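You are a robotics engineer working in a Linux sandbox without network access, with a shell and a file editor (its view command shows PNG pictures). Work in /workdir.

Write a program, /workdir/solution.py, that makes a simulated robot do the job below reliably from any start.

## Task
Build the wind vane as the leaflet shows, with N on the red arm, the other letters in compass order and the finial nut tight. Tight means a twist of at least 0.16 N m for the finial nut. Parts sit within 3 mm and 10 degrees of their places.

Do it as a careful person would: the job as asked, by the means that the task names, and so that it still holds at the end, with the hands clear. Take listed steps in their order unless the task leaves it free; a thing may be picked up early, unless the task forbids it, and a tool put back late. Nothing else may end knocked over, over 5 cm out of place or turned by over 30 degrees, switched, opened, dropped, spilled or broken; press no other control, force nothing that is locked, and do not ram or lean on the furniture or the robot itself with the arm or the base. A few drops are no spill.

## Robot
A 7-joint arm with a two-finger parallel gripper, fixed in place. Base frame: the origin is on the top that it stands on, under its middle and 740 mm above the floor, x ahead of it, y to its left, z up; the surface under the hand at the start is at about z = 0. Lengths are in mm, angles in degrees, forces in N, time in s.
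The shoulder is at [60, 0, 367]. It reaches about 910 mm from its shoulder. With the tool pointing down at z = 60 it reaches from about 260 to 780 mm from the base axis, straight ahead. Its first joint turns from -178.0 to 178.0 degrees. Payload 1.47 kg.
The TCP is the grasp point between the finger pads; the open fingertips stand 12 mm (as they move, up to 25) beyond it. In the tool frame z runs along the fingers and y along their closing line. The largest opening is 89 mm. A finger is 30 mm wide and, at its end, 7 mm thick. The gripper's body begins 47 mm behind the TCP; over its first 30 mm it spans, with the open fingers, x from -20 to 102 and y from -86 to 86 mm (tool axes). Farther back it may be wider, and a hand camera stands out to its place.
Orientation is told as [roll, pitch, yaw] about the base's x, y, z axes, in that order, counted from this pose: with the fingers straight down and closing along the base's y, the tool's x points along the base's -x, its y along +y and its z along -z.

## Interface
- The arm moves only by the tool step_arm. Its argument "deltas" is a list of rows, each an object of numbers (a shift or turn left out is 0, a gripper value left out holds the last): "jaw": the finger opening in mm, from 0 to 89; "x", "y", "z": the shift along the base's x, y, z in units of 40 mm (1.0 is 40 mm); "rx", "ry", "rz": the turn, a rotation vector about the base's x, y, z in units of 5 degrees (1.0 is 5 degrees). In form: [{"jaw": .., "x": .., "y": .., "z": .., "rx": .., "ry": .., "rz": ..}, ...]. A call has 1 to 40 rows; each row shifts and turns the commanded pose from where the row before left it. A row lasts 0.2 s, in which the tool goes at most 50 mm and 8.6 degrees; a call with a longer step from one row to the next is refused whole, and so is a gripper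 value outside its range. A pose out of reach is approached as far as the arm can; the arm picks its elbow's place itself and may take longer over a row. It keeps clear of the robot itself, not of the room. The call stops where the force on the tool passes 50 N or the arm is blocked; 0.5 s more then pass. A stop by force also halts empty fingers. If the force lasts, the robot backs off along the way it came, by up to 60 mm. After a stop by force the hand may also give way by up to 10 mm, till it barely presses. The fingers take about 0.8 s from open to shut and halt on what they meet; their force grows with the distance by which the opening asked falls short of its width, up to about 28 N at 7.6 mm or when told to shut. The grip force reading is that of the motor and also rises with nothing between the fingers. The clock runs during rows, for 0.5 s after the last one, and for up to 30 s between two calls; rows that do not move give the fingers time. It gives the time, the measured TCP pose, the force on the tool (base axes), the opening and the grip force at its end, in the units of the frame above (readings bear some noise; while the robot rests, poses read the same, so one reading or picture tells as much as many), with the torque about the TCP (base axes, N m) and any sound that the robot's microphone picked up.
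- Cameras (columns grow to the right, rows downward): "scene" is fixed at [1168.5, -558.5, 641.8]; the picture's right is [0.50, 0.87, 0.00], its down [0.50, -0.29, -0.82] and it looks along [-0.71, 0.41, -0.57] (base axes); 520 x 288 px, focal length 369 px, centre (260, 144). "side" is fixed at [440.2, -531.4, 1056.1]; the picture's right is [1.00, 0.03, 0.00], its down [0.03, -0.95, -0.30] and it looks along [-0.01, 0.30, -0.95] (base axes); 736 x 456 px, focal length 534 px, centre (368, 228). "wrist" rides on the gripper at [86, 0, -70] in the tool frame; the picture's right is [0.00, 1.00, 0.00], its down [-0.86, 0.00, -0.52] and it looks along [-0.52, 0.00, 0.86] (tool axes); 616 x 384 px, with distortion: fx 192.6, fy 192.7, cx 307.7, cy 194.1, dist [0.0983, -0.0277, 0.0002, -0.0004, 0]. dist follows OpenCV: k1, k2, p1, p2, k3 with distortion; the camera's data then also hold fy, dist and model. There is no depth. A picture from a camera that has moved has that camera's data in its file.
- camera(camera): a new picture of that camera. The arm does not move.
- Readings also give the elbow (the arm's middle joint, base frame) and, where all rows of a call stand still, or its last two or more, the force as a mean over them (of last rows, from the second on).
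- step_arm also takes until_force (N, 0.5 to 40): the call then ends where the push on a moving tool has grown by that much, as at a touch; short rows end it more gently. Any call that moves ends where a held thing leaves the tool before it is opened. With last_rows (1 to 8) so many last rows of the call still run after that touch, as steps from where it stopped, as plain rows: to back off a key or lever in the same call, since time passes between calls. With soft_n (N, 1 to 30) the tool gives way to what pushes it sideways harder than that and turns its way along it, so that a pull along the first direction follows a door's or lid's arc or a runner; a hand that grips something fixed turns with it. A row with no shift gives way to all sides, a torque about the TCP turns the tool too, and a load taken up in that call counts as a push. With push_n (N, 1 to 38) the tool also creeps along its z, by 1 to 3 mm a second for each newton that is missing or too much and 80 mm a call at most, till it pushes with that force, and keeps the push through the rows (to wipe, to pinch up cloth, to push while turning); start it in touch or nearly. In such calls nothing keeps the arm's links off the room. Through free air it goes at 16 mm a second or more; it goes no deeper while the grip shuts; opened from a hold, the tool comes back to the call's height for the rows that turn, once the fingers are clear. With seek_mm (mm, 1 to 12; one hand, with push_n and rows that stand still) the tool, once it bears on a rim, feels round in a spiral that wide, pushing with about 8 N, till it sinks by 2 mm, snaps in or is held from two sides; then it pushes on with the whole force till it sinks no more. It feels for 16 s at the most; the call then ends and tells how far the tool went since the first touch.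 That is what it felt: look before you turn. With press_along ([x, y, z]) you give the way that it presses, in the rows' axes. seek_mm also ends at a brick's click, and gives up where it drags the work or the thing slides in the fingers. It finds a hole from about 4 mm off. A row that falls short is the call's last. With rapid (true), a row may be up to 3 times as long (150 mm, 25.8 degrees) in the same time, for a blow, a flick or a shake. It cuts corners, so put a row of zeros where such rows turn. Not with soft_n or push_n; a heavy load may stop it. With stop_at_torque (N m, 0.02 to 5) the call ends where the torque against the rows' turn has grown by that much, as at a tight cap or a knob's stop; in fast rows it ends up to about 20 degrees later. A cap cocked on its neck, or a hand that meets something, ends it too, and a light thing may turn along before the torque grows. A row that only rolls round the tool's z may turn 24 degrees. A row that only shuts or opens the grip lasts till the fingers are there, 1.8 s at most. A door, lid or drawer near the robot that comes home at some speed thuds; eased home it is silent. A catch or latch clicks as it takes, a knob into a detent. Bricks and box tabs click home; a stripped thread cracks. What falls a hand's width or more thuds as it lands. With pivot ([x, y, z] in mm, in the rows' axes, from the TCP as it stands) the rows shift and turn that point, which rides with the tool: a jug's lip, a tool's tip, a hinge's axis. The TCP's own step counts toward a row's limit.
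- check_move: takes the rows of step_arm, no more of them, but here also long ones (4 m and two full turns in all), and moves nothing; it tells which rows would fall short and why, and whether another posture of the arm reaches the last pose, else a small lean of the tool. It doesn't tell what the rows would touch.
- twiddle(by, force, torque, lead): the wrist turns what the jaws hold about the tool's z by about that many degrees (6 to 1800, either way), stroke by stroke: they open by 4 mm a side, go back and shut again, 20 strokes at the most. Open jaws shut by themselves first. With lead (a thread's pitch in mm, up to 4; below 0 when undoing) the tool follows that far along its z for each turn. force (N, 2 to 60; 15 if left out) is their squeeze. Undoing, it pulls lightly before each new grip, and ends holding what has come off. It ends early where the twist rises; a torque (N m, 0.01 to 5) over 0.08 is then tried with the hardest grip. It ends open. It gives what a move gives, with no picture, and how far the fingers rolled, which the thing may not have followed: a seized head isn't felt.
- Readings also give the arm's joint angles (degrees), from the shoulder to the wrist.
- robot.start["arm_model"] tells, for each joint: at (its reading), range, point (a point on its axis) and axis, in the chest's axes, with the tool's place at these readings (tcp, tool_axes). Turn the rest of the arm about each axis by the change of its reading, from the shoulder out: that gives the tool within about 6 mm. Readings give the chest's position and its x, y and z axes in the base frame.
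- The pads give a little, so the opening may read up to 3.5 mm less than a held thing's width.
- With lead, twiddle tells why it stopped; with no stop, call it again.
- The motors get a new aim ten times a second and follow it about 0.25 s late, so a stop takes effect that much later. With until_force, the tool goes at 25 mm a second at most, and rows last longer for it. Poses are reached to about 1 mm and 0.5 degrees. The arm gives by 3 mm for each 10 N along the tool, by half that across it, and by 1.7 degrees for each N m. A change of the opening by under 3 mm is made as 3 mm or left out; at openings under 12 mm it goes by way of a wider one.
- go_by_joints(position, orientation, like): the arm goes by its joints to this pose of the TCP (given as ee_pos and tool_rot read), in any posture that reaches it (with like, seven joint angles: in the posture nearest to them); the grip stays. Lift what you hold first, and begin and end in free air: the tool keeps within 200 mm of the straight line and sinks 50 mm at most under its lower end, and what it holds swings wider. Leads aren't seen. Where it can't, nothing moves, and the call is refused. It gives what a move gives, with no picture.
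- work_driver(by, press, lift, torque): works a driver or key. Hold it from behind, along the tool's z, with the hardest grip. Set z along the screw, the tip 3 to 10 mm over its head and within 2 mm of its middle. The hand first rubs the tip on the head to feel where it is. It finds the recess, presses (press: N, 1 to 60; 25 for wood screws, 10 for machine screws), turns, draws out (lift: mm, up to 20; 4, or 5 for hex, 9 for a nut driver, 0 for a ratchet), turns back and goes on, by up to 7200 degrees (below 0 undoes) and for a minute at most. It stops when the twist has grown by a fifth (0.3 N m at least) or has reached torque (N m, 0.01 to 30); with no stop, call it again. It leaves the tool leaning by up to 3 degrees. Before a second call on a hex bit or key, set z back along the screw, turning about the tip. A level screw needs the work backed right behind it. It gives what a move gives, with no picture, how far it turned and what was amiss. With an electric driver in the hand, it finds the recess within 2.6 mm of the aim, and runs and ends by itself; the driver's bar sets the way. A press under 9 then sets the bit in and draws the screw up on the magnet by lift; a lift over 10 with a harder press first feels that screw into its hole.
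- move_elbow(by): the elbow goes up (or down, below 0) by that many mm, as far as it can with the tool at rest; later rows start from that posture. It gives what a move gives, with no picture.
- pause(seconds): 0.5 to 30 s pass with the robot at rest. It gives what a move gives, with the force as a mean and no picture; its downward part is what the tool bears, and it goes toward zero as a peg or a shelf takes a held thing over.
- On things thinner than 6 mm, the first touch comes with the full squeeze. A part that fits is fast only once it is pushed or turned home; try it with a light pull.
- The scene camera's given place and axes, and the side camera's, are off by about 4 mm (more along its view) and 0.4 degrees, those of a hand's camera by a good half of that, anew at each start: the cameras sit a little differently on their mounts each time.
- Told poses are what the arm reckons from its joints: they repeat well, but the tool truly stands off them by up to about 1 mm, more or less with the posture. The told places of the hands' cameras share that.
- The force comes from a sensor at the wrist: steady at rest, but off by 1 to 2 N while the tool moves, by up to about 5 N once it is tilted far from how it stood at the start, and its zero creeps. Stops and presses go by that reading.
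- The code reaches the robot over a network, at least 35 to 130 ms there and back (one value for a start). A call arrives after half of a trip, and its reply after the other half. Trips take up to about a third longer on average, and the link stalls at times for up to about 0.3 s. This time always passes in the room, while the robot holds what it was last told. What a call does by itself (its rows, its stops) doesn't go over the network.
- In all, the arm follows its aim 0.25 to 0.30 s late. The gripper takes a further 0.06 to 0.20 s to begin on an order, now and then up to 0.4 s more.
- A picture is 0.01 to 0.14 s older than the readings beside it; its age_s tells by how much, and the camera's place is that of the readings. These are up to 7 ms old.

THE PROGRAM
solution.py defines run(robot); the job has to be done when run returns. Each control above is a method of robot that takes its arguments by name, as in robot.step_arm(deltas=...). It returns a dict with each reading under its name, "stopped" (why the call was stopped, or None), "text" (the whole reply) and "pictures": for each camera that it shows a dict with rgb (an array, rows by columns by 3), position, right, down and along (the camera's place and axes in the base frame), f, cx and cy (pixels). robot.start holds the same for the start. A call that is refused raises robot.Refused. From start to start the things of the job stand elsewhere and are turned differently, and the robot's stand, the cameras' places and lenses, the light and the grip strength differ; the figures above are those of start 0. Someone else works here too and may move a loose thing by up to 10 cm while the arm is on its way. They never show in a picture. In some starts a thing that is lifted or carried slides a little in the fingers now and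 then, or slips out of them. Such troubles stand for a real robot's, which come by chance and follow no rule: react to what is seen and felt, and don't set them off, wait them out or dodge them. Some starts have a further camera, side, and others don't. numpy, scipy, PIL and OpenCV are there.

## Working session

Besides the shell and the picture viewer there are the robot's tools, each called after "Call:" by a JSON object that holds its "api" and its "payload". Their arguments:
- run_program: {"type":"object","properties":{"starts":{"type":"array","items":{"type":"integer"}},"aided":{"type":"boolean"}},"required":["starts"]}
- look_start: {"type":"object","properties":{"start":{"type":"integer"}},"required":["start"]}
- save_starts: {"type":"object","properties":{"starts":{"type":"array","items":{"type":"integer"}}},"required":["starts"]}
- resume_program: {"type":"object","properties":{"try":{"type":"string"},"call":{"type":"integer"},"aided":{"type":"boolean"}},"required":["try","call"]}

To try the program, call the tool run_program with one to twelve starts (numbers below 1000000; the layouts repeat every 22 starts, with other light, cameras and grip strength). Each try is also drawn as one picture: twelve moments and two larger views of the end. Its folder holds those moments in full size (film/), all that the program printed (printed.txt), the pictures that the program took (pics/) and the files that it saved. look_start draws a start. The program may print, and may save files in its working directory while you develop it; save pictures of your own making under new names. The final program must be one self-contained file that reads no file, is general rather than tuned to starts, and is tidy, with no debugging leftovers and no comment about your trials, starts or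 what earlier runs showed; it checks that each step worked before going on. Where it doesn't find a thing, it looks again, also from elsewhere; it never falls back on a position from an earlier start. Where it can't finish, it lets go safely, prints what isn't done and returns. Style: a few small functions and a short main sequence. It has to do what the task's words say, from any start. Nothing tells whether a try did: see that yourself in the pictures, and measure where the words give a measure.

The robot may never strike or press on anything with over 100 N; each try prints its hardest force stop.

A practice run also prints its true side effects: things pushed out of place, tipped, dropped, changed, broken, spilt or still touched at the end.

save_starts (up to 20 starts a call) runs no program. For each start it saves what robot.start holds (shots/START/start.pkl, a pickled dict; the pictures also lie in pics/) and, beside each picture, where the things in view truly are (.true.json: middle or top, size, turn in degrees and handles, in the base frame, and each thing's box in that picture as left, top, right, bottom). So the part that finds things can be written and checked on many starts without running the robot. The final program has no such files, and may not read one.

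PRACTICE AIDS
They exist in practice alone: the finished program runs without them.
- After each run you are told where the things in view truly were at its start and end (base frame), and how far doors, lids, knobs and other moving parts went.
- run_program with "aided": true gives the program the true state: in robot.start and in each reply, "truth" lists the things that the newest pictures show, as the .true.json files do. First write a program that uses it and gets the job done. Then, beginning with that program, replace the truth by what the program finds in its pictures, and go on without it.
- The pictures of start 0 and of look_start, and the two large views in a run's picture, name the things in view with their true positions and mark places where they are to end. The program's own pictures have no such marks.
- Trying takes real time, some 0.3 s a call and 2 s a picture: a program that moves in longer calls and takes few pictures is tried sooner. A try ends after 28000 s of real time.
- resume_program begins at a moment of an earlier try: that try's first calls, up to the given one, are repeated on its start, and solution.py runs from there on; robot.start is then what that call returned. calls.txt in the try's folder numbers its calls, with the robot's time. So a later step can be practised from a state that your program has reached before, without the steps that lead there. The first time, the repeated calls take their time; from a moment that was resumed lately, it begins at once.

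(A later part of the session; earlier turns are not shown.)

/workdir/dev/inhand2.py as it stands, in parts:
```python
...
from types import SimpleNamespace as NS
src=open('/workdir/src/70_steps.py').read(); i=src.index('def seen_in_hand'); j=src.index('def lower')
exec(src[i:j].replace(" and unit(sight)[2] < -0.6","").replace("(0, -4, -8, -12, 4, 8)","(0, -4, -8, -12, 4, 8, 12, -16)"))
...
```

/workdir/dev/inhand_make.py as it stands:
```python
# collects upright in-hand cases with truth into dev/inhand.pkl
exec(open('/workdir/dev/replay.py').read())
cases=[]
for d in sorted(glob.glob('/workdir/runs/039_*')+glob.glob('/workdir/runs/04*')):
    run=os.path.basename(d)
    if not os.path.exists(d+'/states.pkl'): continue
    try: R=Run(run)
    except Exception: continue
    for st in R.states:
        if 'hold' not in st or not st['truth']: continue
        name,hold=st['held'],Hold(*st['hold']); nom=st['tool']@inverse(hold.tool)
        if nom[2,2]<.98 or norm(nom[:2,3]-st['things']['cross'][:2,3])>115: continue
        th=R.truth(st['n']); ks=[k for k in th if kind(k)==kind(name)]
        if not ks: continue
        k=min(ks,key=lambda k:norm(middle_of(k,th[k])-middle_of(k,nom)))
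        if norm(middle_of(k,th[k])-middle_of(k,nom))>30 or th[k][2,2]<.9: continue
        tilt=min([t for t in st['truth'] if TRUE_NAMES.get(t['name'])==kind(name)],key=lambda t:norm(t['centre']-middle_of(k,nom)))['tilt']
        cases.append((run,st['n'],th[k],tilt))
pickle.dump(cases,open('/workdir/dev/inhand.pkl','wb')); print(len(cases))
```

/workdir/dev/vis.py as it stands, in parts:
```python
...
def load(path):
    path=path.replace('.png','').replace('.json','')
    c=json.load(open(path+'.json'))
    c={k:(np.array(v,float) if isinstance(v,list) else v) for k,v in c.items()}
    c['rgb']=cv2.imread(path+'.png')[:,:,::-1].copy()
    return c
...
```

```bash
cd /workdir; sed -i "s#glob.glob('/workdir/runs/039_\*')+##" dev/inhand_make.py; python dev/inhand_make.py; python - <<'EOF'
s=open('/workdir/dev/inhand2.py').read()
a=s.index("src=open");b=s.index("half=")
open('/workdir/dev/inhand2.py','w').write(s[:a]+s[b:])
EOF
export OMP_NUM_THREADS=1; (timeout 560 python dev/inhand2.py 0) & (timeout 560 python dev/inhand2.py 1); wait; cat > /tmp/tune.py <<'EOF'
import pickle,numpy as np
np.set_printoptions(precision=1,suppress=True,linewidth=200)
R=pickle.load(open('/tmp/ih0.pkl','rb'))+pickle.load(open('/tmp/ih1.pkl','rb')); R=[r for r in R if len(r['score'])==31]
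print(len(R))
grp=np.r_[0,[1]*10,[2]*12,[3]*8]
def raw(r): return r['score']+np.array([0,.05,.12,.07*(r['sight']>-.6)])[grp]
def show(label,E):
    xy=np.hypot(*(E[:,:2]).T); print('%-28s'%label,'mean',E.mean(0),'sd',E.std(0),'xy',np.percentile(xy,[50,75,90,100]),'>2.5:',(xy>2.5).sum(),'>3.5:',(xy>3.5).sum(),'|z|>3',(abs(E[:,2])>3).sum())
for lev in (True,False):
    S=[r for r in R if (r['sight']>-.6)==lev]; print('level' if lev else 'steep',len(S))
    show('nominal',np.array([r['nom'] for r in S])); show('guess0',np.array([r['err'][0] for r in S]))
    for h in ((.05,.12,.07*lev),(.05,.12,9),(.05,.12,.03),(.05,.12,.12),(.1,.2,.07),(.1,.2,.03),(.15,.3,.07),(9,9,.07),(9,9,.03),(9,9,0)):
        show(str(h),np.array([r['err'][np.argmax(raw(r)-np.r_[0,h][grp])] for r in S]))
EOF
python /tmp/tune.py
```

```text
437
118
level 32
nominal                      mean [-0.4  1.1 -0.2  1.2] sd [0.7 2.7 0.9 3.5] xy [2.  3.3 5.2 6.9] >2.5: 12 >3.5: 8 |z|>3 0
guess0                       mean [-0.2  1.5 -0.3  1.4] sd [0.7 2.8 0.8 3.5] xy [2.5 3.5 4.6 7.4] >2.5: 16 >3.5: 9 |z|>3 0
(0.05, 0.12, 0.07)           mean [-0.3  2.5 -0.3  0.3] sd [0.7 1.  1.  1.1] xy [2.4 3.3 4.2 4.7] >2.5: 15 >3.5: 7 |z|>3 0
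(0.05, 0.12, 9)              mean [-0.2  1.6 -0.3  1.4] sd [0.7 2.8 0.8 3.4] xy [2.5 3.5 4.7 7.4] >2.5: 16 >3.5: 9 |z|>3 0
(0.05, 0.12, 0.03)           mean [-0.3  2.6 -0.3  0.2] sd [0.7 1.  1.  1.3] xy [2.5 3.3 4.2 4.7] >2.5: 16 >3.5: 7 |z|>3 0
(0.05, 0.12, 0.12)           mean [-0.2  2.4 -0.4  0.5] sd [0.7 1.1 0.9 1.4] xy [2.4 3.2 4.  4.7] >2.5: 14 >3.5: 6 |z|>3 0
(0.1, 0.2, 0.07)             mean [-0.3  2.5 -0.3  0.3] sd [0.7 1.  1.  1.2] xy [2.4 3.3 4.2 4.6] >2.5: 15 >3.5: 7 |z|>3 0
(0.1, 0.2, 0.03)             mean [-0.3  2.6 -0.3  0.1] sd [0.7 1.  1.  1.4] xy [2.5 3.3 4.2 4.6] >2.5: 16 >3.5: 7 |z|>3 0
(0.15, 0.3, 0.07)            mean [-0.3  2.5 -0.3  0.3] sd [0.7 1.  1.  1.2] xy [2.4 3.3 4.2 4.6] >2.5: 15 >3.5: 7 |z|>3 0
(9, 9, 0.07)                 mean [-0.3  2.5 -0.3  0.3] sd [0.7 1.  1.  1.2] xy [2.4 3.3 4.2 4.6] >2.5: 15 >3.5: 7 |z|>3 0
(9, 9, 0.03)                 mean [-0.3  2.6 -0.3  0.1] sd [0.7 1.  1.  1.4] xy [2.5 3.3 4.2 4.6] >2.5: 16 >3.5: 7 |z|>3 0
(9, 9, 0)                    mean [-0.2  3.1 -0.3 -0.6] sd [0.7 1.7 1.1 2.5] xy [ 2.9  3.8  4.8 10.9] >2.5: 22 >3.5: 9 |z|>3 0
steep 86
nominal                      mean [-0.4  1.  -0.8  1.1] sd [0.6 1.8 0.9 1.7] xy [1.5 2.1 2.8 9.1] >2.5: 14 >3.5: 4 |z|>3 0
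guess0                       mean [-0.1  1.1 -1.3  1. ] sd [0.7 1.6 0.9 1.3] xy [1.4 2.  2.5 8.8] >2.5: 9 >3.5: 4 |z|>3 1
(0.05, 0.12, 0.0)            mean [-0.2  1.3 -2.   0.9] sd [0.7 1.4 1.4 0.8] xy [1.6 2.1 2.7 7.5] >2.5: 11 >3.5: 5 |z|>3 14
(0.05, 0.12, 9)              mean [-0.3  1.2 -1.9  1.1] sd [0.7 1.5 1.5 0.9] xy [1.6 2.1 2.8 7.5] >2.5: 12 >3.5: 4 |z|>3 16
(0.05, 0.12, 0.03)           mean [-0.3  1.3 -1.9  1. ] sd [0.7 1.3 1.4 0.6] xy [1.5 2.  2.5 7.5] >2.5: 10 >3.5: 4 |z|>3 15
(0.05, 0.12, 0.12)           mean [-0.3  1.2 -1.9  1.1] sd [0.7 1.4 1.4 0.7] xy [1.5 2.1 2.6 7.5] >2.5: 11 >3.5: 4 |z|>3 15
(0.1, 0.2, 0.07)             mean [-0.1  1.1 -1.5  1. ] sd [0.7 1.4 1.3 0.7] xy [1.4 1.9 2.5 7.5] >2.5: 8 >3.5: 3 |z|>3 3
(0.1, 0.2, 0.03)             mean [-0.1  1.2 -1.5  1. ] sd [0.7 1.3 1.2 0.6] xy [1.4 1.9 2.4 7.5] >2.5: 7 >3.5: 3 |z|>3 3
(0.15, 0.3, 0.07)            mean [-0.1  1.  -1.3  1. ] sd [0.7 1.3 0.9 1.1] xy [1.4 1.9 2.5 5.6] >2.5: 8 >3.5: 2 |z|>3 1
(9, 9, 0.07)                 mean [-0.1  1.  -1.3  1. ] sd [0.7 1.3 0.9 1.1] xy [1.4 1.9 2.5 5.6] >2.5: 8 >3.5: 2 |z|>3 1
(9, 9, 0.03)                 mean [-0.1  1.  -1.3  1. ] sd [0.7 1.2 0.9 1. ] xy [1.4 1.9 2.4 5.6] >2.5: 7 >3.5: 2 |z|>3 1
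(9, 9, 0)                    mean [-0.1  1.1 -1.5  0.9] sd [0.7 1.2 0.9 1.1] xy [1.5 2.  2.5 5.6] >2.5: 8 >3.5: 3 |z|>3 4
```

```bash
cd /workdir; ls; wc -l src/*.py; cat dev/build.sh; cat src/70_steps.py
```

```text
dev
pics
runs
shots
solution.py
src
start0
   90 src/00_head.py
  101 src/10_shapes.py
  244 src/20_reach.py
  154 src/30_grips.py
  121 src/35_seats.py
   84 src/40_arm.py
   27 src/45_viewpoints.py
  218 src/50_fit.py
  202 src/55_search.py
  266 src/60_scene.py
  274 src/70_steps.py
   68 src/90_run.py
 1849 total
#!/bin/bash
# usage: build.sh [extra files appended]
cd /workdir; cat src/*.py "$@" > solution.py; python -m py_compile solution.py; rm -rf __pycache__; wc -l solution.py


# ---------------------------------------------------------------- handling the parts

TOUCH = 1.6


def grip(scene, name, hold):
    """Shuts the jaws on a part. Returns the hold as it has turned out, and the poses that lift the part."""
    arm, lying = scene.arm, on_top(name, scene.things[name])
    path = pick_path(Space(without(scene.things, name)), name, hold, lying)
    arm.jaws(hold.opening)
    arm.travel(Space(scene.things), hand_balls(hold.opening), *path)
    if not scene.refit([scene.picture()], name, NEARLY):
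        raise Trouble('it is not where it was')
    above, tool, *lift = scene.things[name] @ inverse(lying) @ path
    if arm.move(backed(tool, 25), 10, until_force=6) or arm.move(tool, 5, until_force=6):
        arm.move(above)
        raise Trouble('the hand met something')
    arm.jaws(0)
    if not 0.75 * hold.width - 1 < arm.opening < hold.width + 4:
        arm.jaws(hold.opening)
        arm.move(above)
        raise Trouble('the jaws missed it')
    return hold._replace(tool=hold.tool @ pose((inverse(tool) @ arm.tool)[:3, 3] * (1, 0, 1))), lift


def pick(scene, name, hold):
    """Takes a part up, and returns the hold as it has turned out."""
    hold, lift = grip(scene, name, hold)
    del scene.things[name]
    for goal in lift:
        scene.arm.move(goal, 8, until_force=12)
    return hold


def carry(scene, name, plan, above):
    """Brings the held part to the loft above its place, which it first meets at that height."""
    arm, tool = scene.arm, plan.place @ plan.hold.tool
    loads = [load_balls(name, inverse(tool) @ shifted(plan.place, -sag * Z)) for sag in (0, SAG)]
    shape = np.vstack([hand_balls(plan.hold.width), *loads])
    if not arm.empty():
        arm.travel(Space(scene.things), shape, *place_path(tool, above + LOFT),
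                   peril=partial(peril_of_fall, scene.things['cross']))
    if arm.empty():
        raise Trouble('it slipped out')


def seen_in_hand(scene, view, name, hold):
    """Guesses at the held part's pose in the tool's frame: first as it was gripped, and then slid, swung or turned."""
    tool, across = scene.arm.tool, scene.arm.tool[:3, 1]
    gripped, down = tool @ inverse(hold.tool), unit(across * across[2] - Z)
    sight = middle_of(name, gripped) - view.camera[:3, 3]
    maps = [evidence(view, COLOURS[kind(name)], scene.things)]

    def fitted(T, third, doubt, handicap, about=None):
        aside = unit(np.cross(across, third))
        axes = np.column_stack([aside, across, np.cross(aside, across)])
        T, share = fit([view], name, T, scene.things, doubt, 5, axes, about)
        return Guess(share + 0.4 * likeness([view], maps, kind(name), T[None])[0] - handicap, name, inverse(tool) @ T)

    guesses = [fitted(gripped, sight, (1.5, 0.5, 0.15, 1, 3, 1), 0)]
    for sag in range(3, SAG + 8, 3):
        guesses.append(fitted(shifted(gripped, sag * down), down, (0.3, 0.5, 3, 1, 0.7, 1), 0.05))
    for sag, swing in product((0, 5, 10), (12, -12, 25, -25)):
        swung = shifted(tool, sag * down) @ pose(18 * Z, spin(1, swing)) @ pose(-18 * Z) @ inverse(hold.tool)
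        guesses.append(fitted(swung, sight, (2, 0.5, 0.7, 1, 4, 1), 0.12))
    if kind(name) == 'scoop' and hold.width > 30:
        cup, level = apply(gripped, CUP_MIDDLE[None])[0], unit(sight)[2] > -0.6
        for turn in range(-16, 13, 4):
            turned = twisted(gripped, np.r_[0, 0, 0, turn * gripped[:3, 2]], cup)
            guesses.append(fitted(turned, sight, (1, 0.5, 0.15, 0.3, 3, 4), 0.07 * level, cup))
    return guesses


def lower(arm, goal, zero, rims, slack):
    """Feels the tool down to a goal, slowly at the rims (heights above it), and circles where the part catches.

    Tells whether the part got there but for the slack, or else out of the fingers."""
    circles = 2 * len(rims)
    for _ in range(80):
        miss, force = (goal - arm.tool)[:3, 3], arm.force - zero
        left, caught = -miss[2], force[2] > TOUCH
        if left < (slack if caught else 0.3) or arm.empty():
            return True
        if not caught:
            step = np.clip(min(left - rim - 2.5 for rim in (*rims, 0) if left > rim - 4), 0.9, 8)
            free = left > max(rims) + 0.5 and norm(force[:2]) < TOUCH
            aside = 0.7 * miss[:2] if free else 0.15 * force[:2]
            arm.nudge(*[np.r_[aside, -step] / 2] * 2)
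        elif circles:
            arm.circle(1.7 - 0.6 * (circles % 2 == 0))
            circles -= 1
        else:
            break
    return False


def touch_down(arm, goal, within):
    """Lowers the tool to a goal, or till the held part touches, which it may do within some height above it."""
    lower(arm, goal, arm.rest(), np.arange(0, within + 1, 5), np.inf)


def sounded(arm, guesses, rim):
    """Feels how far the held part has slid down, by setting it on a rim. Returns its pose in the tool's frame."""
    arm.move(shifted(rim @ inverse(best(guesses).pose), 5 * Z), 4, until_force=6)
    depth = (arm.tool @ guesses[0].pose - rim)[2, 3] + 2
    touch_down(arm, shifted(arm.tool, -depth * Z), depth)
    misses = [(rim - arm.tool @ found.pose)[2, 3] - 0.5 for found in guesses]
    felt = [Guess(score - 0.04 * abs(miss), name, held @ pose(miss * (arm.tool @ held)[2, :3]))
            for (score, name, held), miss in zip(guesses, misses)]
    arm.nudge(2 * Z, 2 * Z)
    return best(felt).pose


def press(arm, goal, zero, most):
    """Pushes the tool down to a goal with at most that force. Once in touch, it gives way sideways."""
    step = 0.8
    for _ in range(80):
        miss, force = (goal - arm.tool)[:3, 3], arm.force - zero
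        if miss[2] > -0.2 or force[2] > most:
            break
        aside = 0.15 * force[:2] + 0.5 * miss[:2] * (norm(force) < TOUCH)
        arm.nudge(*[np.r_[aside, -step] / 2] * 2)
        left = (arm.tool - goal)[2, 3]
        step = np.clip(min(1.5 * (-miss[2] - left), left - 3), 0.9, 4)


def release(scene, name, hold, T):
    scene.arm.jaws(hold.opening)
    scene.things[name] = T
    scene.arm.move(backed(scene.arm.tool, HOVER), 10, until_force=8)


def set_down(scene, name, plan):
    """Lays the held part on the bench."""
    arm = scene.arm
    carry(scene, name, plan, 0)
    held = best(seen_in_hand(scene, scene.picture(), name, plan.hold)).pose
    tool = plan.place @ plan.hold.tool
    sag = apply(plan.place, surface(name))[:, 2].min() - apply(tool @ held, surface(name))[:, 2].min()
    touch_down(arm, shifted(tool, min(sag, 0) * Z), abs(sag) + 5)
    release(scene, name, plan.hold, on_top(name, arm.tool @ held))


def line_up(scene, name, plan, above):
    """Brings the held part just above its place, by one picture of both. Returns the place and the tool's goal."""
    arm, on_carrier = scene.arm, inverse(scene.things[carrier(name)]) @ plan.place
    carry(scene, name, plan, above)
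    view = scene.picture()
    guesses = seen_in_hand(scene, view, name, plan.hold)
    held = best(guesses).pose
    scene.follow_carrier(view, name, arm.tool @ held, plan.place)
    place = scene.things[carrier(name)] @ on_carrier
    if (place @ inverse(held) - place @ plan.hold.tool)[2, 3] > 3:
        held = sounded(arm, guesses, place @ pose((0, 5, above)))
    goal = place @ inverse(held)
    if not arm.holds(plan.hold) or Space(scene.things).room(goal, hand_balls(plan.hold.width)) < -1:
        raise Trouble('it has slid too far in the hand')
    arm.move(shifted(goal, (above + 5) * Z), 4, until_force=6)
    return place, goal


def feel_on(scene, name, plan, rims, slack, beyond=0):
    """Lowers the held part to its place, which it returns. If it stays on the rim, it is tried a little aside."""
    arm = scene.arm
    for turns in ((0, 1, 2), (0, 3, 4), (5, 6, 7)):
        place, goal = line_up(scene, name, plan, rims[0])
        plan, zero = plan._replace(place=place), arm.rest()
        for turn in turns:
            aim = shifted(goal, 1.2 * np.sqrt(turn) * spin(2, 137.5 * turn) @ X)
            if turn and (arm.tool - goal)[2, 3] > rims[0] - 2:
                arm.move(shifted(aim, (rims[0] + 4) * Z), 2, until_force=6)
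            if lower(arm, shifted(aim, -beyond * Z), zero, np.add(rims, beyond), slack + beyond):
                return place
            arm.nudge(2 * Z, 2 * Z)
        arm.move(shifted(goal, (rims[0] + LOFT) * Z), 4)
    raise Trouble('it does not go on')


def turn_hub(scene, hold):
    """Turns the hub, which spins freely, by the scoop in the hand to stand as in the leaflet. Returns the motion."""
    arm, hub, start = scene.arm, scene.things['hub'], scene.arm.tool
    stray = min(turn_between(hub, seats(scene.things, 'hub'))[:, 2], key=abs)
    end = hub @ yawed(stray) @ inverse(hub) @ start
    fixed = without(scene.things, 'hub', *[name for name in STEPS if carrier(name) == 'hub'])
    if abs(stray) > 3 and not arm.empty() and passable(Space(fixed), hold, (start, end, backed(end, HOVER))):
        arm.orbit(hub[:3, 3], stray)
        scene.put('hub', hub @ yawed(turn_between(start, arm.tool)[2]))
    return scene.things['hub'] @ inverse(hub)


def slide_on(scene, name, plan):
    """Slides the held part onto its tab, its peg or the mast, and lets go."""
    above = entry(name)
    place = feel_on(scene, name, plan, [above, above - THREAD] if name in HEIGHTS else [above], 6)
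    if carrier(name) == 'hub':
        place = turn_hub(scene, plan.hold) @ place
    release(scene, name, plan.hold, place)
    scene.confirm(name, place)


def fork(mast, yaw, tilt, height):
    """The tool's pose with its fingers on both sides of the mast and their lowest corners at a height."""
    R = spin(2, yaw) @ DOWN @ spin(1, tilt)
    return pose((*mast[:2], height + 3.5) - R @ (-12.5 * np.sign(R[2, 0]) * (tilt != 0), 0, tip(FORK) - 3.5), R)


def fork_path(scene):
    """Tool poses for pushing the bearing down: flat as far as the mast's tip allows, and tilted for the rest."""
    space, mast, foot = Space(without(scene.things, 'bearing')), scene.things['cross'][:3, 3], MAST_FOOT + 10
    paths = [[fork(mast, yaw, *stage) for stage in ((0, MAST_TOP + 22), (0, foot + 24), (0, foot + 29),
                                                    (tilt, foot + 29), (tilt, foot - 2))]
             for yaw in range(0, 360, 20) for tilt in (40, -40)]
    paths = [path for path in paths if space.room(np.array(path), hand_balls(FORK)).min() > 1]
    costs = [min(space.ways(*path)[1], default=np.inf) + 0.1 * gap(path[0], scene.arm.tool)[1]
             + pose_cost(path[-1], FORK) for path in paths]
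    if min(costs, default=np.inf) == np.inf:
        raise Trouble('no room to press it down')
    return paths[np.argmin(costs)]


def press_bearing(scene):
    """Pushes the bearing down the mast with the fingertips."""
    arm, path = scene.arm, fork_path(scene)
    arm.jaws(FORK)
    arm.travel(Space(scene.things), hand_balls(FORK), *path)
    for start, goal in (path[:2], path[3:]):
        arm.move(start, 10)
        press(arm, goal, arm.rest(), 41)
        left = (arm.tool - goal)[2, 3]
        arm.nudge(*[3 * Z] * 5)
        if left > 5:
            break
    arm.jaws(30)
    arm.move(backed(arm.tool, HOVER), 10, until_force=8)
    scene.confirm('bearing', seats(scene.things, 'bearing')[0])


def fit_bearing(scene, name, plan):
    """Starts the tight bearing on the mast, and then presses it home."""
    arm = scene.arm
    place, goal = line_up(scene, name, plan, 3)
    zero, goal = arm.rest(), shifted(goal, -2 * Z)
    for radius in (1, 1.7, 2.4):
        press(arm, goal, zero, 3.5)
        arm.circle(radius)
    press(arm, shifted(goal, -3 * Z), zero, 14)
    release(scene, name, plan.hold, place)
    press_bearing(scene)


def tighten_nut(scene, hold):
    """Turns the gripped nut tight. After each turn the pads are set so low that they cover it all the way down."""
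    arm, seat = scene.arm, seats(scene.things, 'nut')[0]
    low = (*arm.tool[:2, 3], seat[2, 3] + 3 + tip(hold.width))
    for _ in range(10):
        stop = arm.note(arm.robot.twiddle(by=360, force=15, torque=NUT_TORQUE, lead=NUT_LEAD)) or ''
        if 'torque asked for' in stop or arm.empty():
            break
        arm.move(pose(low, spin(2, heading(-arm.tool[:3, 0])) @ DOWN), 3, until_force=6)
    release(scene, 'nut', hold, seat)
    if 'torque asked for' not in stop:
        scene.lose('nut', seat[:3, 3])
        raise Trouble('it does not get tight')
    scene.confirm('nut', seat)


def screw_on_nut(scene, name, plan):
    """Sets the nut on the thread and turns it tight."""
    feel_on(scene, name, plan, [3], 1.2, beyond=2)
    if not scene.arm.holds(plan.hold):
        raise Trouble('it slipped out')
    tighten_nut(scene, plan.hold)
```

```bash
cd /workdir; cat src/40_arm.py src/90_run.py
```

```text
# ---------------------------------------------------------------- driving the arm

def told_pose(reply):
    return pose(reply['ee_pos'], Rotation.from_euler('xyz', reply['tool_rot'], degrees=True).as_matrix() @ DOWN)


class Arm:
    """The arm with its newest readings, which are corrected by the offsets of its joints."""

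    def __init__(self, robot):
        self.robot, self.offsets = robot, np.zeros(7)
        self.note(robot.start)

    def note(self, reply):
        """Takes the readings of a reply and tells why its call was stopped, if it was."""
        self.tool = warp(reply['joint angles'], self.offsets) @ told_pose(reply)
        self.joints = reply['joint angles'] + self.offsets
        self.opening, self.force = reply['gripper_width'], np.array(reply['wrist_force'])
        self.reply = reply
        return reply['stopped']

    def rows(self, goal, step):
        count = min(len(between(self.tool, goal, step, 6)), 40)
        change = np.r_[(goal - self.tool)[:3, 3] / 40, turn_between(self.tool, goal) / 5] / count
        return [dict(zip(('x', 'y', 'z', 'rx', 'ry', 'rz'), change.tolist()))] * count

    def move(self, goal, step=20, **options):
        """Goes straight to a pose."""
        return self.note(self.robot.step_arm(deltas=self.rows(goal, step), **options))

    def nudge(self, *shifts):
        """Shifts the aim a little, step by step, and rests, so that the force reads true."""
        rows = [dict(zip('xyz', np.divide(shift, 40).tolist())) for shift in shifts]
        return self.note(self.robot.step_arm(deltas=rows + [{}, {}]))

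    def rest(self):
        """The force that the sensor reads at rest."""
        self.nudge()
        return self.force

    def circle(self, radius):
        angles = np.linspace(0, 2 * np.pi, 11)
        ring = radius * np.column_stack([np.cos(angles), np.sin(angles), 0 * angles])
        return self.nudge(*np.diff([0 * Z, *ring, 0 * Z], axis=0))

    def orbit(self, centre, degrees):
        """Goes gently round an upright axis."""
        count = int(abs(degrees) / 2) + 1
        return self.note(self.robot.step_arm(deltas=[{'rz': float(degrees) / 5 / count}] * count, until_force=3,
                                             pivot=((centre - self.tool[:3, 3]) * (1, 1, 0)).tolist()))

    def jaws(self, opening):
        return self.note(self.robot.step_arm(deltas=[{'jaw': float(min(opening, 89))}]))

    def empty(self):
        return self.opening < 2

    def holds(self, hold):
        return abs(self.opening - hold.width) < min(4, hold.width / 2)

    def hop(self, q):
        """Goes by the joints to a posture nearby, and tells whether the robot took that posture."""
        goal = frames(q - self.offsets)[6]
        angles = Rotation.from_matrix(goal[:3, :3] @ DOWN).as_euler('xyz', degrees=True)
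        try:
            reply = self.robot.go_by_joints(position=goal[:3, 3].tolist(), orientation=angles.tolist(),
                                            like=(q - self.offsets).tolist())
        except self.robot.Refused:
            if abs(self.joints - q).max() < 30:
                REFUSED_POSTURES.append(q)
            return False
        if stop := self.note(reply):
            raise Trouble(stop)
        return (gap(frames(self.joints), frames(q))[1] < [60] * 2 + [18] * 5).all()

    def travel(self, space, shape, *path, floor=50, peril=no_peril):
        """Goes round everything to the start of a path, in a posture that can follow it."""
        for stride in (45, 35, 25, 20, 15, 10):
            nodes = route(space, shape, self.joints, *space.ways(*path), floor, peril)
            if all(self.hop(q) for a, b in zip(nodes, nodes[1:]) for q in joint_steps(a, b, stride)):
                return
        raise Trouble('the robot refuses every way')


# ---------------------------------------------------------------- the job

def let_go(scene, name, hold, lying):
    """Frees the hand of a part: on a clear spot of the bench, or else on whatever is under it."""
    arm = scene.arm
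    for _ in range(2):
        with suppress(Trouble):
            arm.rest()
            if not arm.empty() and (plan := parking_plan(scene.things, name, hold, lying)):
                return set_down(scene, name, plan)
    if not arm.empty():
        arm.move(shifted(arm.tool, -arm.tool[2, 3] * Z), 4, until_force=4)
        release(scene, name, hold, arm.tool)
    scene.lose(name, arm.tool[:3, 3])


def handle(scene, name, plan, finish):
    """Picks a part and has finish bring it to its place. Where that fails, the hand is freed."""
    lying = scene.things[name]
    plan = plan._replace(hold=pick(scene, name, plan.hold))
    try:
        finish(scene, name, plan)
    except Trouble:
        if name not in (*scene.things, *scene.last_seen):
            let_go(scene, name, plan.hold, lying)
        scene.review(scene.things['cross'][:3, 3] + 60 * Z)
        raise


def advance(scene, name):
    """Seats a part, or else makes that easier: by clearing its seat, laying it anew or moving a neighbour."""
    if not (name in scene.things or scene.find_on_cross(name) or scene.find_again(name)):
        raise Trouble('it is not to be seen')
    scene.inspect(name)
    if name != 'nut' and sits(scene.things, name):
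        return scene.confirm(name, scene.things[name])
    if name == 'bearing' and on_mast(scene.things, name):
        return press_bearing(scene)
    blockers = scene.neighbours(name, 6, seats(scene.things, name)[0])
    if not blockers and (plan := direct_plan(scene.things, name)):
        if name == 'nut' and on_mast(scene.things, name):
            return tighten_nut(scene, grip(scene, name, plan.hold)[0])
        return handle(scene, name, plan, {'bearing': fit_bearing, 'nut': screw_on_nut}.get(name, slide_on))
    moves = [(other, None) for other in blockers] or [
        (name, direct_plan), (name, staging_plan), *[(other, None) for other in (*scene.neighbours(name, 60), name)]]
    for mover, onward in moves:
        if mover != name:
            scene.inspect(mover)
        if plan := staging_plan(scene.things, mover, onward):
            return handle(scene, mover, plan, set_down)
    raise Trouble('the hand cannot get at it')


def run(robot):
    scene, tries = Scene(Arm(robot)), Counter()
    while scene.loose() and tries[name := scene.loose()[0]] < 15:
        tries[name] += 1
        try:
            if not scene.surveyed:
                scene.survey()
            advance(scene, name)
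            if not scene.loose():
                scene.check_all()
        except Trouble as trouble:
            print(f'{name}: {trouble}')
    print('Not done: ' + ', '.join(scene.loose()) if scene.loose() else 'The wind vane is built.')
```

```bash
cd /workdir; cat src/00_head.py src/10_shapes.py src/20_reach.py
```

```text
"""Builds the wind vane of the leaflet.

Every thing on the bench has a model made of convex pieces, which is fitted to the hand
camera's pictures. Grasps and paths are planned against these models. Each part is looked at,
picked, looked at in the hand, felt onto its seat and looked at again. Lengths are in mm,
angles in degrees; a pose is a 4 x 4 matrix in the base frame.
"""
from collections import Counter, namedtuple
from contextlib import suppress
from functools import cache, cached_property, partial
from itertools import islice, product

import cv2
import numpy as np
from scipy.sparse.csgraph import dijkstra
from scipy.spatial import ConvexHull, cKDTree
from scipy.spatial.transform import Rotation

X, Y, Z = np.eye(3)
inverse, norm = np.linalg.inv, np.linalg.norm
RANDOM = np.random.default_rng(1)


class Trouble(Exception):
    """A step did not work out."""


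# ---------------------------------------------------------------- poses

def unit(v):
    return v / (norm(v, axis=-1, keepdims=True) + 1e-12)


def spin(axis, degrees):
    """Rotation matrices about the x, y or z axis (0, 1, 2)."""
    angle = np.radians(degrees)
    i, j = (axis + 1) % 3, (axis + 2) % 3
    R = np.zeros(np.shape(angle) + (3, 3))
    R[..., axis, axis] = 1
    R[..., i, i] = R[..., j, j] = np.cos(angle)
    R[..., j, i], R[..., i, j] = np.sin(angle), -np.sin(angle)
    return R


def pose(at=(0, 0, 0), R=np.eye(3)):
    T = np.zeros(np.broadcast_shapes(np.shape(at)[:-1], R.shape[:-2]) + (4, 4))
    T[..., :3, :3], T[..., :3, 3], T[..., 3, 3] = R, at, 1
    return T


def yawed(degrees):
    return pose(R=spin(2, degrees))


def shifted(T, by):
    return pose(by) @ T


def backed(tool, by):
    return tool @ pose(-by * Z)


def apply(T, points):
    return points @ T[..., :3, :3].swapaxes(-1, -2) + T[..., None, :3, 3]


def turn_matrix(vector):
    return Rotation.from_rotvec(vector, degrees=True).as_matrix()


def turn_between(A, B):
    """The rotation vector, in base axes, that turns pose A into pose B."""
    return Rotation.from_matrix(B[..., :3, :3] @ A[..., :3, :3].swapaxes(-1, -2)).as_rotvec(degrees=True)


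def gap(A, B):
    """Distance and angle between two poses."""
    return norm(A[..., :3, 3] - B[..., :3, 3], axis=-1), norm(turn_between(A, B), axis=-1)


def heading(v):
    return np.degrees(np.arctan2(v[1], v[0]))


def between(A, B, step, turn):
    """Evenly spaced poses from A (left out) to B."""
    count = int(np.ceil(max(*np.divide(gap(A, B), (step, turn)), 1)))
    shift, vector = B[:3, 3] - A[:3, 3], turn_between(A, B)
    return [pose(A[:3, 3] + t * shift, turn_matrix(t * vector) @ A[:3, :3])
            for t in np.arange(1, count + 1) / count]


# ---------------------------------------------------------------- models of the things

def box(x, y, z):
    return np.array(list(product(x, y, z)), float)


def lathe(*rings, sides=32):
    """A round solid about z from (radius, height) rings."""
    angles = np.arange(sides) * 2 * np.pi / sides
    return np.array([(r * np.cos(a), r * np.sin(a), z) for r, z in rings for a in angles])


def plate(outline, thickness):
    """A flat piece with its outline in x and z."""
    return np.array([(x, y * thickness / 2, z) for x, z in outline for y in (-1, 1)])


def strokes(*lines):
    """The pen strokes of a letter, with its foot."""
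    nib = lathe((3, 0), sides=10)[:, :2]
    return [box((-15, 15), (-9, 9), (0, 16))] + [
        plate(np.vstack([nib + a, nib + b]), 5) for line in lines for a, b in zip(line, line[1:])]


def skin(piece, spacing):
    """Points all over the surface of a convex piece."""
    points = []
    for corners in piece[ConvexHull(piece, qhull_options='QJ').simplices]:
        sides = norm(np.roll(corners, 1, 0) - np.roll(corners, 2, 0), axis=1)
        a, b, c = corners[np.argsort(sides)]
        u, v = np.meshgrid(*[np.linspace(0, 1, int(1.5 * s / spacing) + 2) for s in (sides.max(), sides.min())])
        points.append(a + u.reshape(-1, 1) * (b - a + v.reshape(-1, 1) * (c - b)))
    return thinned(np.vstack(points), spacing)


def thinned(points, spacing):
    return points[np.unique(np.round(points / spacing) @ [1, 1e3, 1e6], return_index=True)[1]]


PEG_RADIUS, TAB_RADIUS, ARM_TOP, MAST_FOOT, MAST_TOP = 18, 105, 14, 50, 146
PEG_ANGLES = (30, 150, 270)
TABS = {'N': (0, 1), 'E': (1, 0), 'W': (-1, 0), 'S': (0, -1)}
S_LINE = [(9.8 * np.cos(a), 7.8 + 7.9 * np.sin(a)) for a in np.radians(np.linspace(25, 245, 7))]
S_LINE = np.vstack([S_LINE, np.negative(S_LINE)[::-1]]) + (0, 34.5)
PEG = np.vstack([box((-3, 3), (-3, 3), (8, 17.5)), box((-2.1, 2.1), (-2.1, 2.1), [19.5])])
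CUP_ARC = [(17.9 * np.cos(a), 17.9 * np.sin(a)) for a in np.radians([0, 15, 30, 45, 60, 75, 88])]
CUP = lathe((17.9, -1.5), *CUP_ARC, sides=24)
CUP_MIDDLE = np.array([51.7, -5.8, 18.9])
SHEET = np.vstack([box((-210, 210), (-97, -96), [1]), box((-210, 210), (54, 55), [265])])
PIECES = {
    'N': strokes([(-11, 18), (-11, 51), (11, 18), (11, 51)]),
    'E': strokes([(10, 51), (-9, 51), (-9, 18), (10, 18)], [(-9, 34.5), (6, 34.5)]),
    'S': strokes(S_LINE),
    'W': strokes([(-15.6, 51), (-8, 18), (0, 44.3), (8, 18), (15.6, 51)]),
    'bearing': [lathe((12.9, 0.3), (12.9, 9.7)),
                *[lathe((r, -0.3 * i), (r, 10 + 0.3 * i)) for i, r in enumerate((9.8, 6.7, 4.3))]],
    'hub': [lathe((27.1, 0), (27.1, 8)), lathe((7.5, 8), (7.5, 22)), lathe((4.3, -0.3), (4.3, 22.3)),
            *[(PEG + PEG_RADIUS * X) @ spin(2, a).T for a in PEG_ANGLES]],
    'scoop': [box((-7.8, 7.8), (-7.6, 7.6), (0, 14)), box((-3.3, 3.3), (-3.3, 3.3), (-0.3, 14.3)),
              box((7, 38), (-2.7, 1.8), (5.1, 12.7)), CUP @ spin(0, -90).T + CUP_MIDDLE],
    'cover': [lathe((27.2, 0), (27.2, 4.5), (11, 8)), lathe((9.6, 8), (9.6, 30)), lathe((4.5, 29), (4.5, 30.3))],
    'vane': [lathe((9.7, 0), (9.7, 22)), box((-42, 67), (-1.9, 1.9), (9.3, 14.3)),
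             lathe((10.2, 67), (0.5, 103), sides=16) @ spin(1, 90).T + 11 * Z,
             plate([(-34, 12.6), (-46, 4.4), (-63, 1.4), (-87, 5.8), (-105, 12.3), (-105, 19.7),
                    (-90.5, 27), (-60.5, 32), (-44.5, 25)], 2.6),
             plate([(-90.5, 27), (-85.3, 36), (-66, 41), (-60.5, 32)], 2.6),
             plate([(-105, 12.3), (-121, 3.8), (-116, 18.5), (-105, 19.7)], 2.6),
             plate([(-105, 12.3), (-116, 18.5), (-121.5, 34), (-105, 19.7)], 2.6)],
    'nut': [lathe((14.1, 4), (14.1, 14)), lathe((8.5, 0), (8.5, 4)), lathe((11.3, 14), (0.5, 28.6))],
    'cross': [box((-123, 123), (-15.5, 15.5), (0, 13.5)), box((-15.5, 15.5), (-123, 123), (0, 13.5)),
              lathe((43.4, 0), (43.4, 16)), lathe((15.2, 16), (11, MAST_FOOT)),
              lathe((4, MAST_FOOT), (4, MAST_TOP), sides=12),
              *[box((-6.4, 6.4), (-2.4, 2.4), (13, 25.4)) + np.multiply((*way, 0), TAB_RADIUS)
                for way in TABS.values()]],
    'board': [box((-55, 55), (-90, 90), (0, 12)),
              *[piece + y * Y for y in (-60, 0, 60)
                for piece in (box((-38, -32), (-3, 3), (12, 20)), box((-14, -6), (-12, 12), (12, 17)))]],
    'rest': [box((-100, 100), (-20, 20), (0, 12)), lathe((3.5, 12), (3.5, 24), sides=8) + 10 * X],
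    'leaflet': [SHEET],
    'easel': [SHEET, box((-210, 210), (-97, 100), (0, 3)),
              np.vstack([box((-170, 170), (-95, 100), [0]), box((-170, 170), (55, 62), [265])])],
    'stand': [box((-148, 143), (-138, 223), (62, 108)), lathe((115, 0), (115, 70)),
              lathe((75, 100), (75, 420)) + (60, 0, 0), lathe((50, 100), (50, 900)) + (-110, 175, 0)],
    'walls': [box((-680, 680), (480, 485), (0, 170)), box((-700, -695), (-500, 500), (0, 900))],
}


def kind(name):
    return name.split()[0]


def without(things, *names):
    return {name: T for name, T in things.items() if name not in names}


@cache
def surface(name):
    size = np.ptp(np.vstack(PIECES[kind(name)]), axis=0)
    return np.vstack([skin(piece, np.clip(np.median(size) / 45, 2, 12)) for piece in PIECES[kind(name)]])


# ---------------------------------------------------------------- the robot's shape and reach

SHOULDER = np.array([60, 0, 367.])
UPPER, FORE, HAND = np.array([(52.5, 0, 293), (-77.5, 0, 342.5), (-76, 0, 246.8)])
JOINT_MIN = np.array([-168, -100, -168, 36, -168, -75, -168])
JOINT_MAX = np.array([168, 100, 168, 174, 168, 135, 168])
LEAST_WRIST, MOST_SWIVEL, FARTHEST = -5, 60, 1000
DOWN = np.diag([-1., 1, -1])
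REFUSED_POSTURES = []


def frames(q):
    """The poses of the seven joints in the postures q; the last is the tool's."""
    R, at, found = np.eye(3), SHOULDER, []
    for i, link in enumerate((0 * Z, 0 * Z, 0 * Z, UPPER, FORE, 0 * Z, HAND)):
        at = at + R @ link
        R = R @ spin(2 - i % 2, q[..., i] + 180 * (i == 6))
        found.append(pose(at, R))
    return np.stack(found, -3)


def warp(q, offsets):
    """What turns a pose that is reckoned from the joint readings q into the true one."""
    return frames(q + offsets)[6] @ inverse(frames(np.array(q))[6])


def postures(tool):
    """Postures that reach a pose, for many angles of the last joint."""
    q7 = np.arange(JOINT_MIN[6], JOINT_MAX[6], 3.)
    R6 = tool[:3, :3] @ spin(2, 180 - q7)
    span = tool[:3, 3] - R6 @ HAND - SHOULDER
    bend = ((span ** 2).sum(1) - UPPER @ UPPER - FORE @ FORE) / (2 * norm(UPPER) * norm(FORE))
    q4 = np.degrees(np.arccos(np.clip(bend, -1, 1)) + np.arccos(unit(UPPER) @ unit(FORE)))
    sin, _, cos = unit(spin(1, -q4) @ UPPER + FORE).T[..., None]
    u, y6 = unit(span), R6[:, :, 1]
    rise = (u * y6).sum(1, keepdims=True)
    across = unit(y6 - u * rise)
    share = -cos / sin * rise / np.sqrt(np.maximum(1 - rise ** 2, 1e-9))
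    found = []
    for side, flip in product((1, -1), (1, -1)):
        aside = side * np.sqrt(np.clip(1 - share ** 2, 0, 1)) * np.cross(u, across)
        z4 = cos * u + sin * (share * across + aside)
        x4 = (u - cos * z4) / sin
        R4 = np.stack([x4, np.cross(z4, x4), z4], -1)
        R3, W = R4 @ spin(1, -q4), R4.swapaxes(1, 2) @ R6
        q1, q3 = np.arctan2(flip * R3[:, 1, 2], flip * R3[:, 0, 2]), np.arctan2(flip * R3[:, 2, 1], -flip * R3[:, 2, 0])
        q5, q6 = np.arctan2(-W[:, 0, 1], W[:, 1, 1]), np.arctan2(-W[:, 2, 0], W[:, 2, 2])
        q2 = flip * np.arccos(np.clip(R3[:, 2, 2], -1, 1))
        q = np.column_stack([*np.degrees([q1, q2, q3]), q4, *np.degrees([q5, q6]), q7])
        found.append(q[(abs(bend) < 1) & (abs(share[:, 0]) < 1)])
    found = np.vstack(found)
    return found[slack(found) > 0]


def slack(q):
    """How far a posture is within those that the robot takes as asked: elbow up and not folded, wrist not flipped."""
    elbow, wrist = np.moveaxis(frames(q)[..., 3:5, :3, 3] - SHOULDER, -2, 0)
    swivel = np.degrees(np.arccos((unit(np.cross(wrist, elbow)) * unit(np.cross(wrist, Z))).sum(-1)))
    folded = np.interp(abs(q[..., 4] + 40), (65, 90), (166, 159))
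    return np.min([play(q), q[..., 5] - LEAST_WRIST, MOST_SWIVEL - swivel, folded - q[..., 3],
                   *[abs(q - refused)[..., 3:6].max(-1) - 8 for refused in REFUSED_POSTURES]], 0)


def play(q):
    """How far the joints are from their limits."""
    return np.minimum(q - JOINT_MIN, JOINT_MAX - q).min(-1)


def in_reach(tools):
    x, y, z = np.einsum('...i,...ij->j...', SHOULDER - tools[..., :3, 3], tools[..., :3, :3])
    return np.hypot(np.hypot(x, y) + HAND[0], z + HAND[2]) < 640


def track(q, goal):
    """The postures that q turn into when the tool goes to a goal nearby with the least motion."""
    for _ in range(3):
        F = frames(q)
        axes = np.stack([F[:, i, :3, 2 - i % 2] for i in range(7)], 1)
        J = np.dstack([np.cross(axes, F[:, 6:, :3, 3] - F[:, :, :3, 3]), 300 * axes])
        miss = np.hstack([goal[..., :3, 3] - F[:, 6, :3, 3], 300 * np.radians(turn_between(F[:, 6], goal))])
        q = q + np.degrees(J @ np.linalg.solve(J.swapaxes(1, 2) @ J + 25 * np.eye(6), miss[..., None]))[..., 0]
    return q


def tip(opening):
    """How far the fingertips stand beyond the TCP."""
    return np.sqrt(55 ** 2 - (opening / 2 - 9) ** 2) - 29.6


def balls(x, y, z, radius):
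    return np.array([(*at, radius) for at in product(x, y, z)], float)


CAMERA = balls([90], [0], [-83], 30)
BODY = np.vstack([
    balls((-16, 16), range(-32, 33, 8), [-49], 6), balls((-4, 4), (-32, -16, 0, 16, 32), [-65], 20),
    balls([0], (-16, 16), (-105, -130, -155, -180), 42),
    balls([-44], [0], (-100, -115), 22), CAMERA, balls([60], [0], [-108], 22)])
LINKS = {2: np.vstack([balls([0], [0], [190], 68), balls([52], (-35, 35), [293], 70)]),
         3: np.vstack([balls([-77], [0], (40, 90, 140), 58), balls([-30], [-65], (0, 40, 80), 58)]),
         4: np.vstack([balls([0], [0], (-165, -125, -40, 0), 54), balls([0], [-55], (-110, -70, -30, 5), 52)]),
         6: balls([0], [0], (-215, -250, -280), 52)}


@cache
def hand_balls(opening):
    """The hand as balls in the tool's frame: rows of x, y, z and radius."""
    side, end, both = opening / 2, tip(opening), np.array([-1, 1])
    return np.vstack([
        BODY, balls(np.linspace(-12.5, 12.5, 6), both * (side + 3.5), end - 3.5 - 5 * np.arange(8), 3.5),
        balls((-3, 3), both * (side + 6.5), end - 17.5 - 7 * np.arange(5), 6.5),
        balls([0], both * (side + 20), [end - 56], 15), balls([0], both * (0.7 * side + 41), (end - 68, end - 85), 15)])


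def load_balls(name, held):
    points = thinned(apply(held, surface(name)), 7)
    return np.column_stack([points, np.full(len(points), 2)])


def lowest(poses, shape):
    return (poses[..., 2, :3] @ shape[:, :3].T - shape[:, 3]).min(-1) + poses[..., 2, 3]


class Space:
    """The free room among some things, above a floor."""

    def __init__(self, things, floor=0):
        self.tree = cKDTree(np.vstack([apply(T, surface(name)) for name, T in things.items()]))
        self.floor = floor

    def room(self, poses, shape):
        """The gap round a shape of balls, for each of its poses; it is told up to 20 mm."""
        gaps = np.full(poses.shape[:-2], 20.)
        for group in filter(len, (shape[shape[:, 3] < 10], shape[shape[:, 3] >= 10])):
            centres = apply(poses, group[:, :3])
            near = self.tree.query(centres, distance_upper_bound=group[:, 3].max() + 20)[0]
            gaps = np.minimum(gaps, (np.minimum(near, centres[..., 2] - self.floor) - group[:, 3]).min(-1))
        return gaps

    def arm_room(self, q):
        F = frames(q)
        upper_arm = apply(F[..., 2, :, :], LINKS[2][:, :3])[..., None, :]
        body = apply(F[..., 6, :, :], BODY[::3, :3])[..., None, :, :]
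        return np.min([norm(upper_arm - body, axis=-1).min((-1, -2)) - 140,
                       *[self.room(F[..., i, :, :], shape) for i, shape in LINKS.items()]], 0)

    def ways(self, *path):
        """The postures from which the arm can follow a path, and how awkward each one is."""
        first = q = postures(path[0])
        ease = slack(q)
        for A, B in zip(path, path[1:] + path[-1:]):
            for goal in between(A, B, 30, 10) if len(q) else ():
                q = track(q, goal)
                ease = np.where(gap(frames(q)[:, 6], goal)[0] < 0.5, np.minimum(ease, play(q)), 0)
            good = (ease > 0) & (self.arm_room(q) > 10)
            first, q, ease = first[good], q[good], ease[good]
        good = self.arm_room(first) > 10
        first, ease = first[good], ease[good]
        return first, 6 * np.maximum(20 - ease, 0) + np.maximum(abs(first[:, 1:3]) - (70, 40), 0) @ (1.5, 2)


def joint_steps(a, b, degrees):
    """Evenly spaced postures from a (left out) to b."""
    count = int((abs(b - a) * (1, 1, 1, 1, 0.7, 0.7, 0.5)).max() / degrees) + 1
    return np.linspace(a, b, count + 1)[1:]


def no_peril(q):
    return np.zeros(len(q))


def peril_of_fall(cross, q):
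    """How badly a held part would fare if it fell in the postures q: from high up, far out or near the bench's edge."""
    at = (frames(q)[:, 6] @ pose(20 * Z))[:, :3, 3]
    beyond = np.maximum(norm(at[:, :2], axis=1) - 720, 0) + np.maximum(-100 - apply(inverse(cross), at)[:, 1], 0)
    return np.maximum(at[:, 2] - 120, 0) / 100 + beyond / 50


def effort(a, b):
    return norm((a - b) * (1.2, 1.5, 1, 1, 0.7, 0.7, 0.4), axis=-1)


def waypoints(ends):
    """Postures that a route may lead through, from the first end to any other: above them, behind them, at random."""
    layers = [ends]
    for _ in range(5):
        layers.append(track(layers[-1], shifted(frames(layers[-1])[:, 6], 45 * Z)))
    mixed = layers[3][0] + RANDOM.random((200, 1)) * (RANDOM.choice(layers[3][1:], 200) - layers[3][0])
    return np.vstack([*layers[1:], track(ends, backed(frames(ends)[:, 6], 45)), RANDOM.normal(mixed, 20),
                      RANDOM.normal(ends[0], 10, (60, 7)), RANDOM.normal(RANDOM.choice(ends[1:], 60), 10)])


def shortest_way(nodes, awkward, free, peril):
    """The best way from the first node to one of the goals that follow it; its moves are checked as they come up."""
    risk, checked = 1 + (peril(nodes)[:, None] + peril(nodes)) / 2, set()
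    lengths = risk * (effort(nodes[:, None], nodes) + 20 + 15 * np.maximum(-slack(nodes), 0))
    for _ in range(300):
        far, before = dijkstra(lengths, indices=0, return_predecessors=True)
        path = [1 + np.argmin(far[1:1 + len(awkward)] + awkward)]
        if np.isinf(far[path[0]]):
            break
        while path[0]:
            path.insert(0, before[path[0]])
        moves = set(zip(path, path[1:])) - checked
        if not moves:
            return path
        checked |= moves
        for a, b in moves:
            steps = joint_steps(nodes[a], nodes[b], 10)
            lengths[a, b] *= (1 + peril(steps).mean()) / risk[a, b] * (1 + max(-slack(steps).min(), 0) / 10)
            if not free(a, b):
                lengths[a, b] = 0
                lengths[a] *= 1.1
                lengths[:, b] *= 1.1


def route(space, shape, start, goals, awkward, floor, peril=no_peril):
    """Postures that lead from start to one of the goals by free, straight moves of the joints."""
    def room(q):
        """Away from both ends the hand also keeps above the floor, under which things may have been moved."""
        tools = frames(q)[:, 6]
        funnel = lowest(ends, shape) - 25 + 0.6 * norm(tools[:, None, :2, 3] - ends[:, :2, 3], axis=-1)
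        headroom = lowest(tools, shape) - funnel.min(1).clip(max=floor)
        return np.min([space.arm_room(q), space.room(tools, shape), headroom], 0)

    def free(widening, a, b):
        """A move may begin or end in a narrow place, but has to keep clear in between."""
        steps = joint_steps(nodes[a], nodes[b], 1.2)
        gone = widening * np.arange(len(steps))
        needed = np.minimum(margin[a] + gone, margin[b] + gone[::-1]).clip(max=12)
        return all((room(steps[::stride]) > needed[::stride]).all() for stride in (-6, 1))

    if not len(goals):
        raise Trouble('out of reach')
    ends, near = frames(np.array([start, goals[0]]))[:, 6], np.argsort(effort(goals, start) + awkward)[:36:3]
    vias = waypoints(np.vstack([start, goals[near]]))
    nodes = np.vstack([start, goals[near], vias[(play(vias) > -3) & (room(vias) > 16)]])
    margin = room(nodes) - 2
    for widening, risk in dict.fromkeys([(0.6, peril), (0.6, no_peril), (0, no_peril)]):
        if path := shortest_way(nodes, awkward[near], partial(free, widening), risk):
            return nodes[path]
    raise Trouble('no free way for the arm')
```

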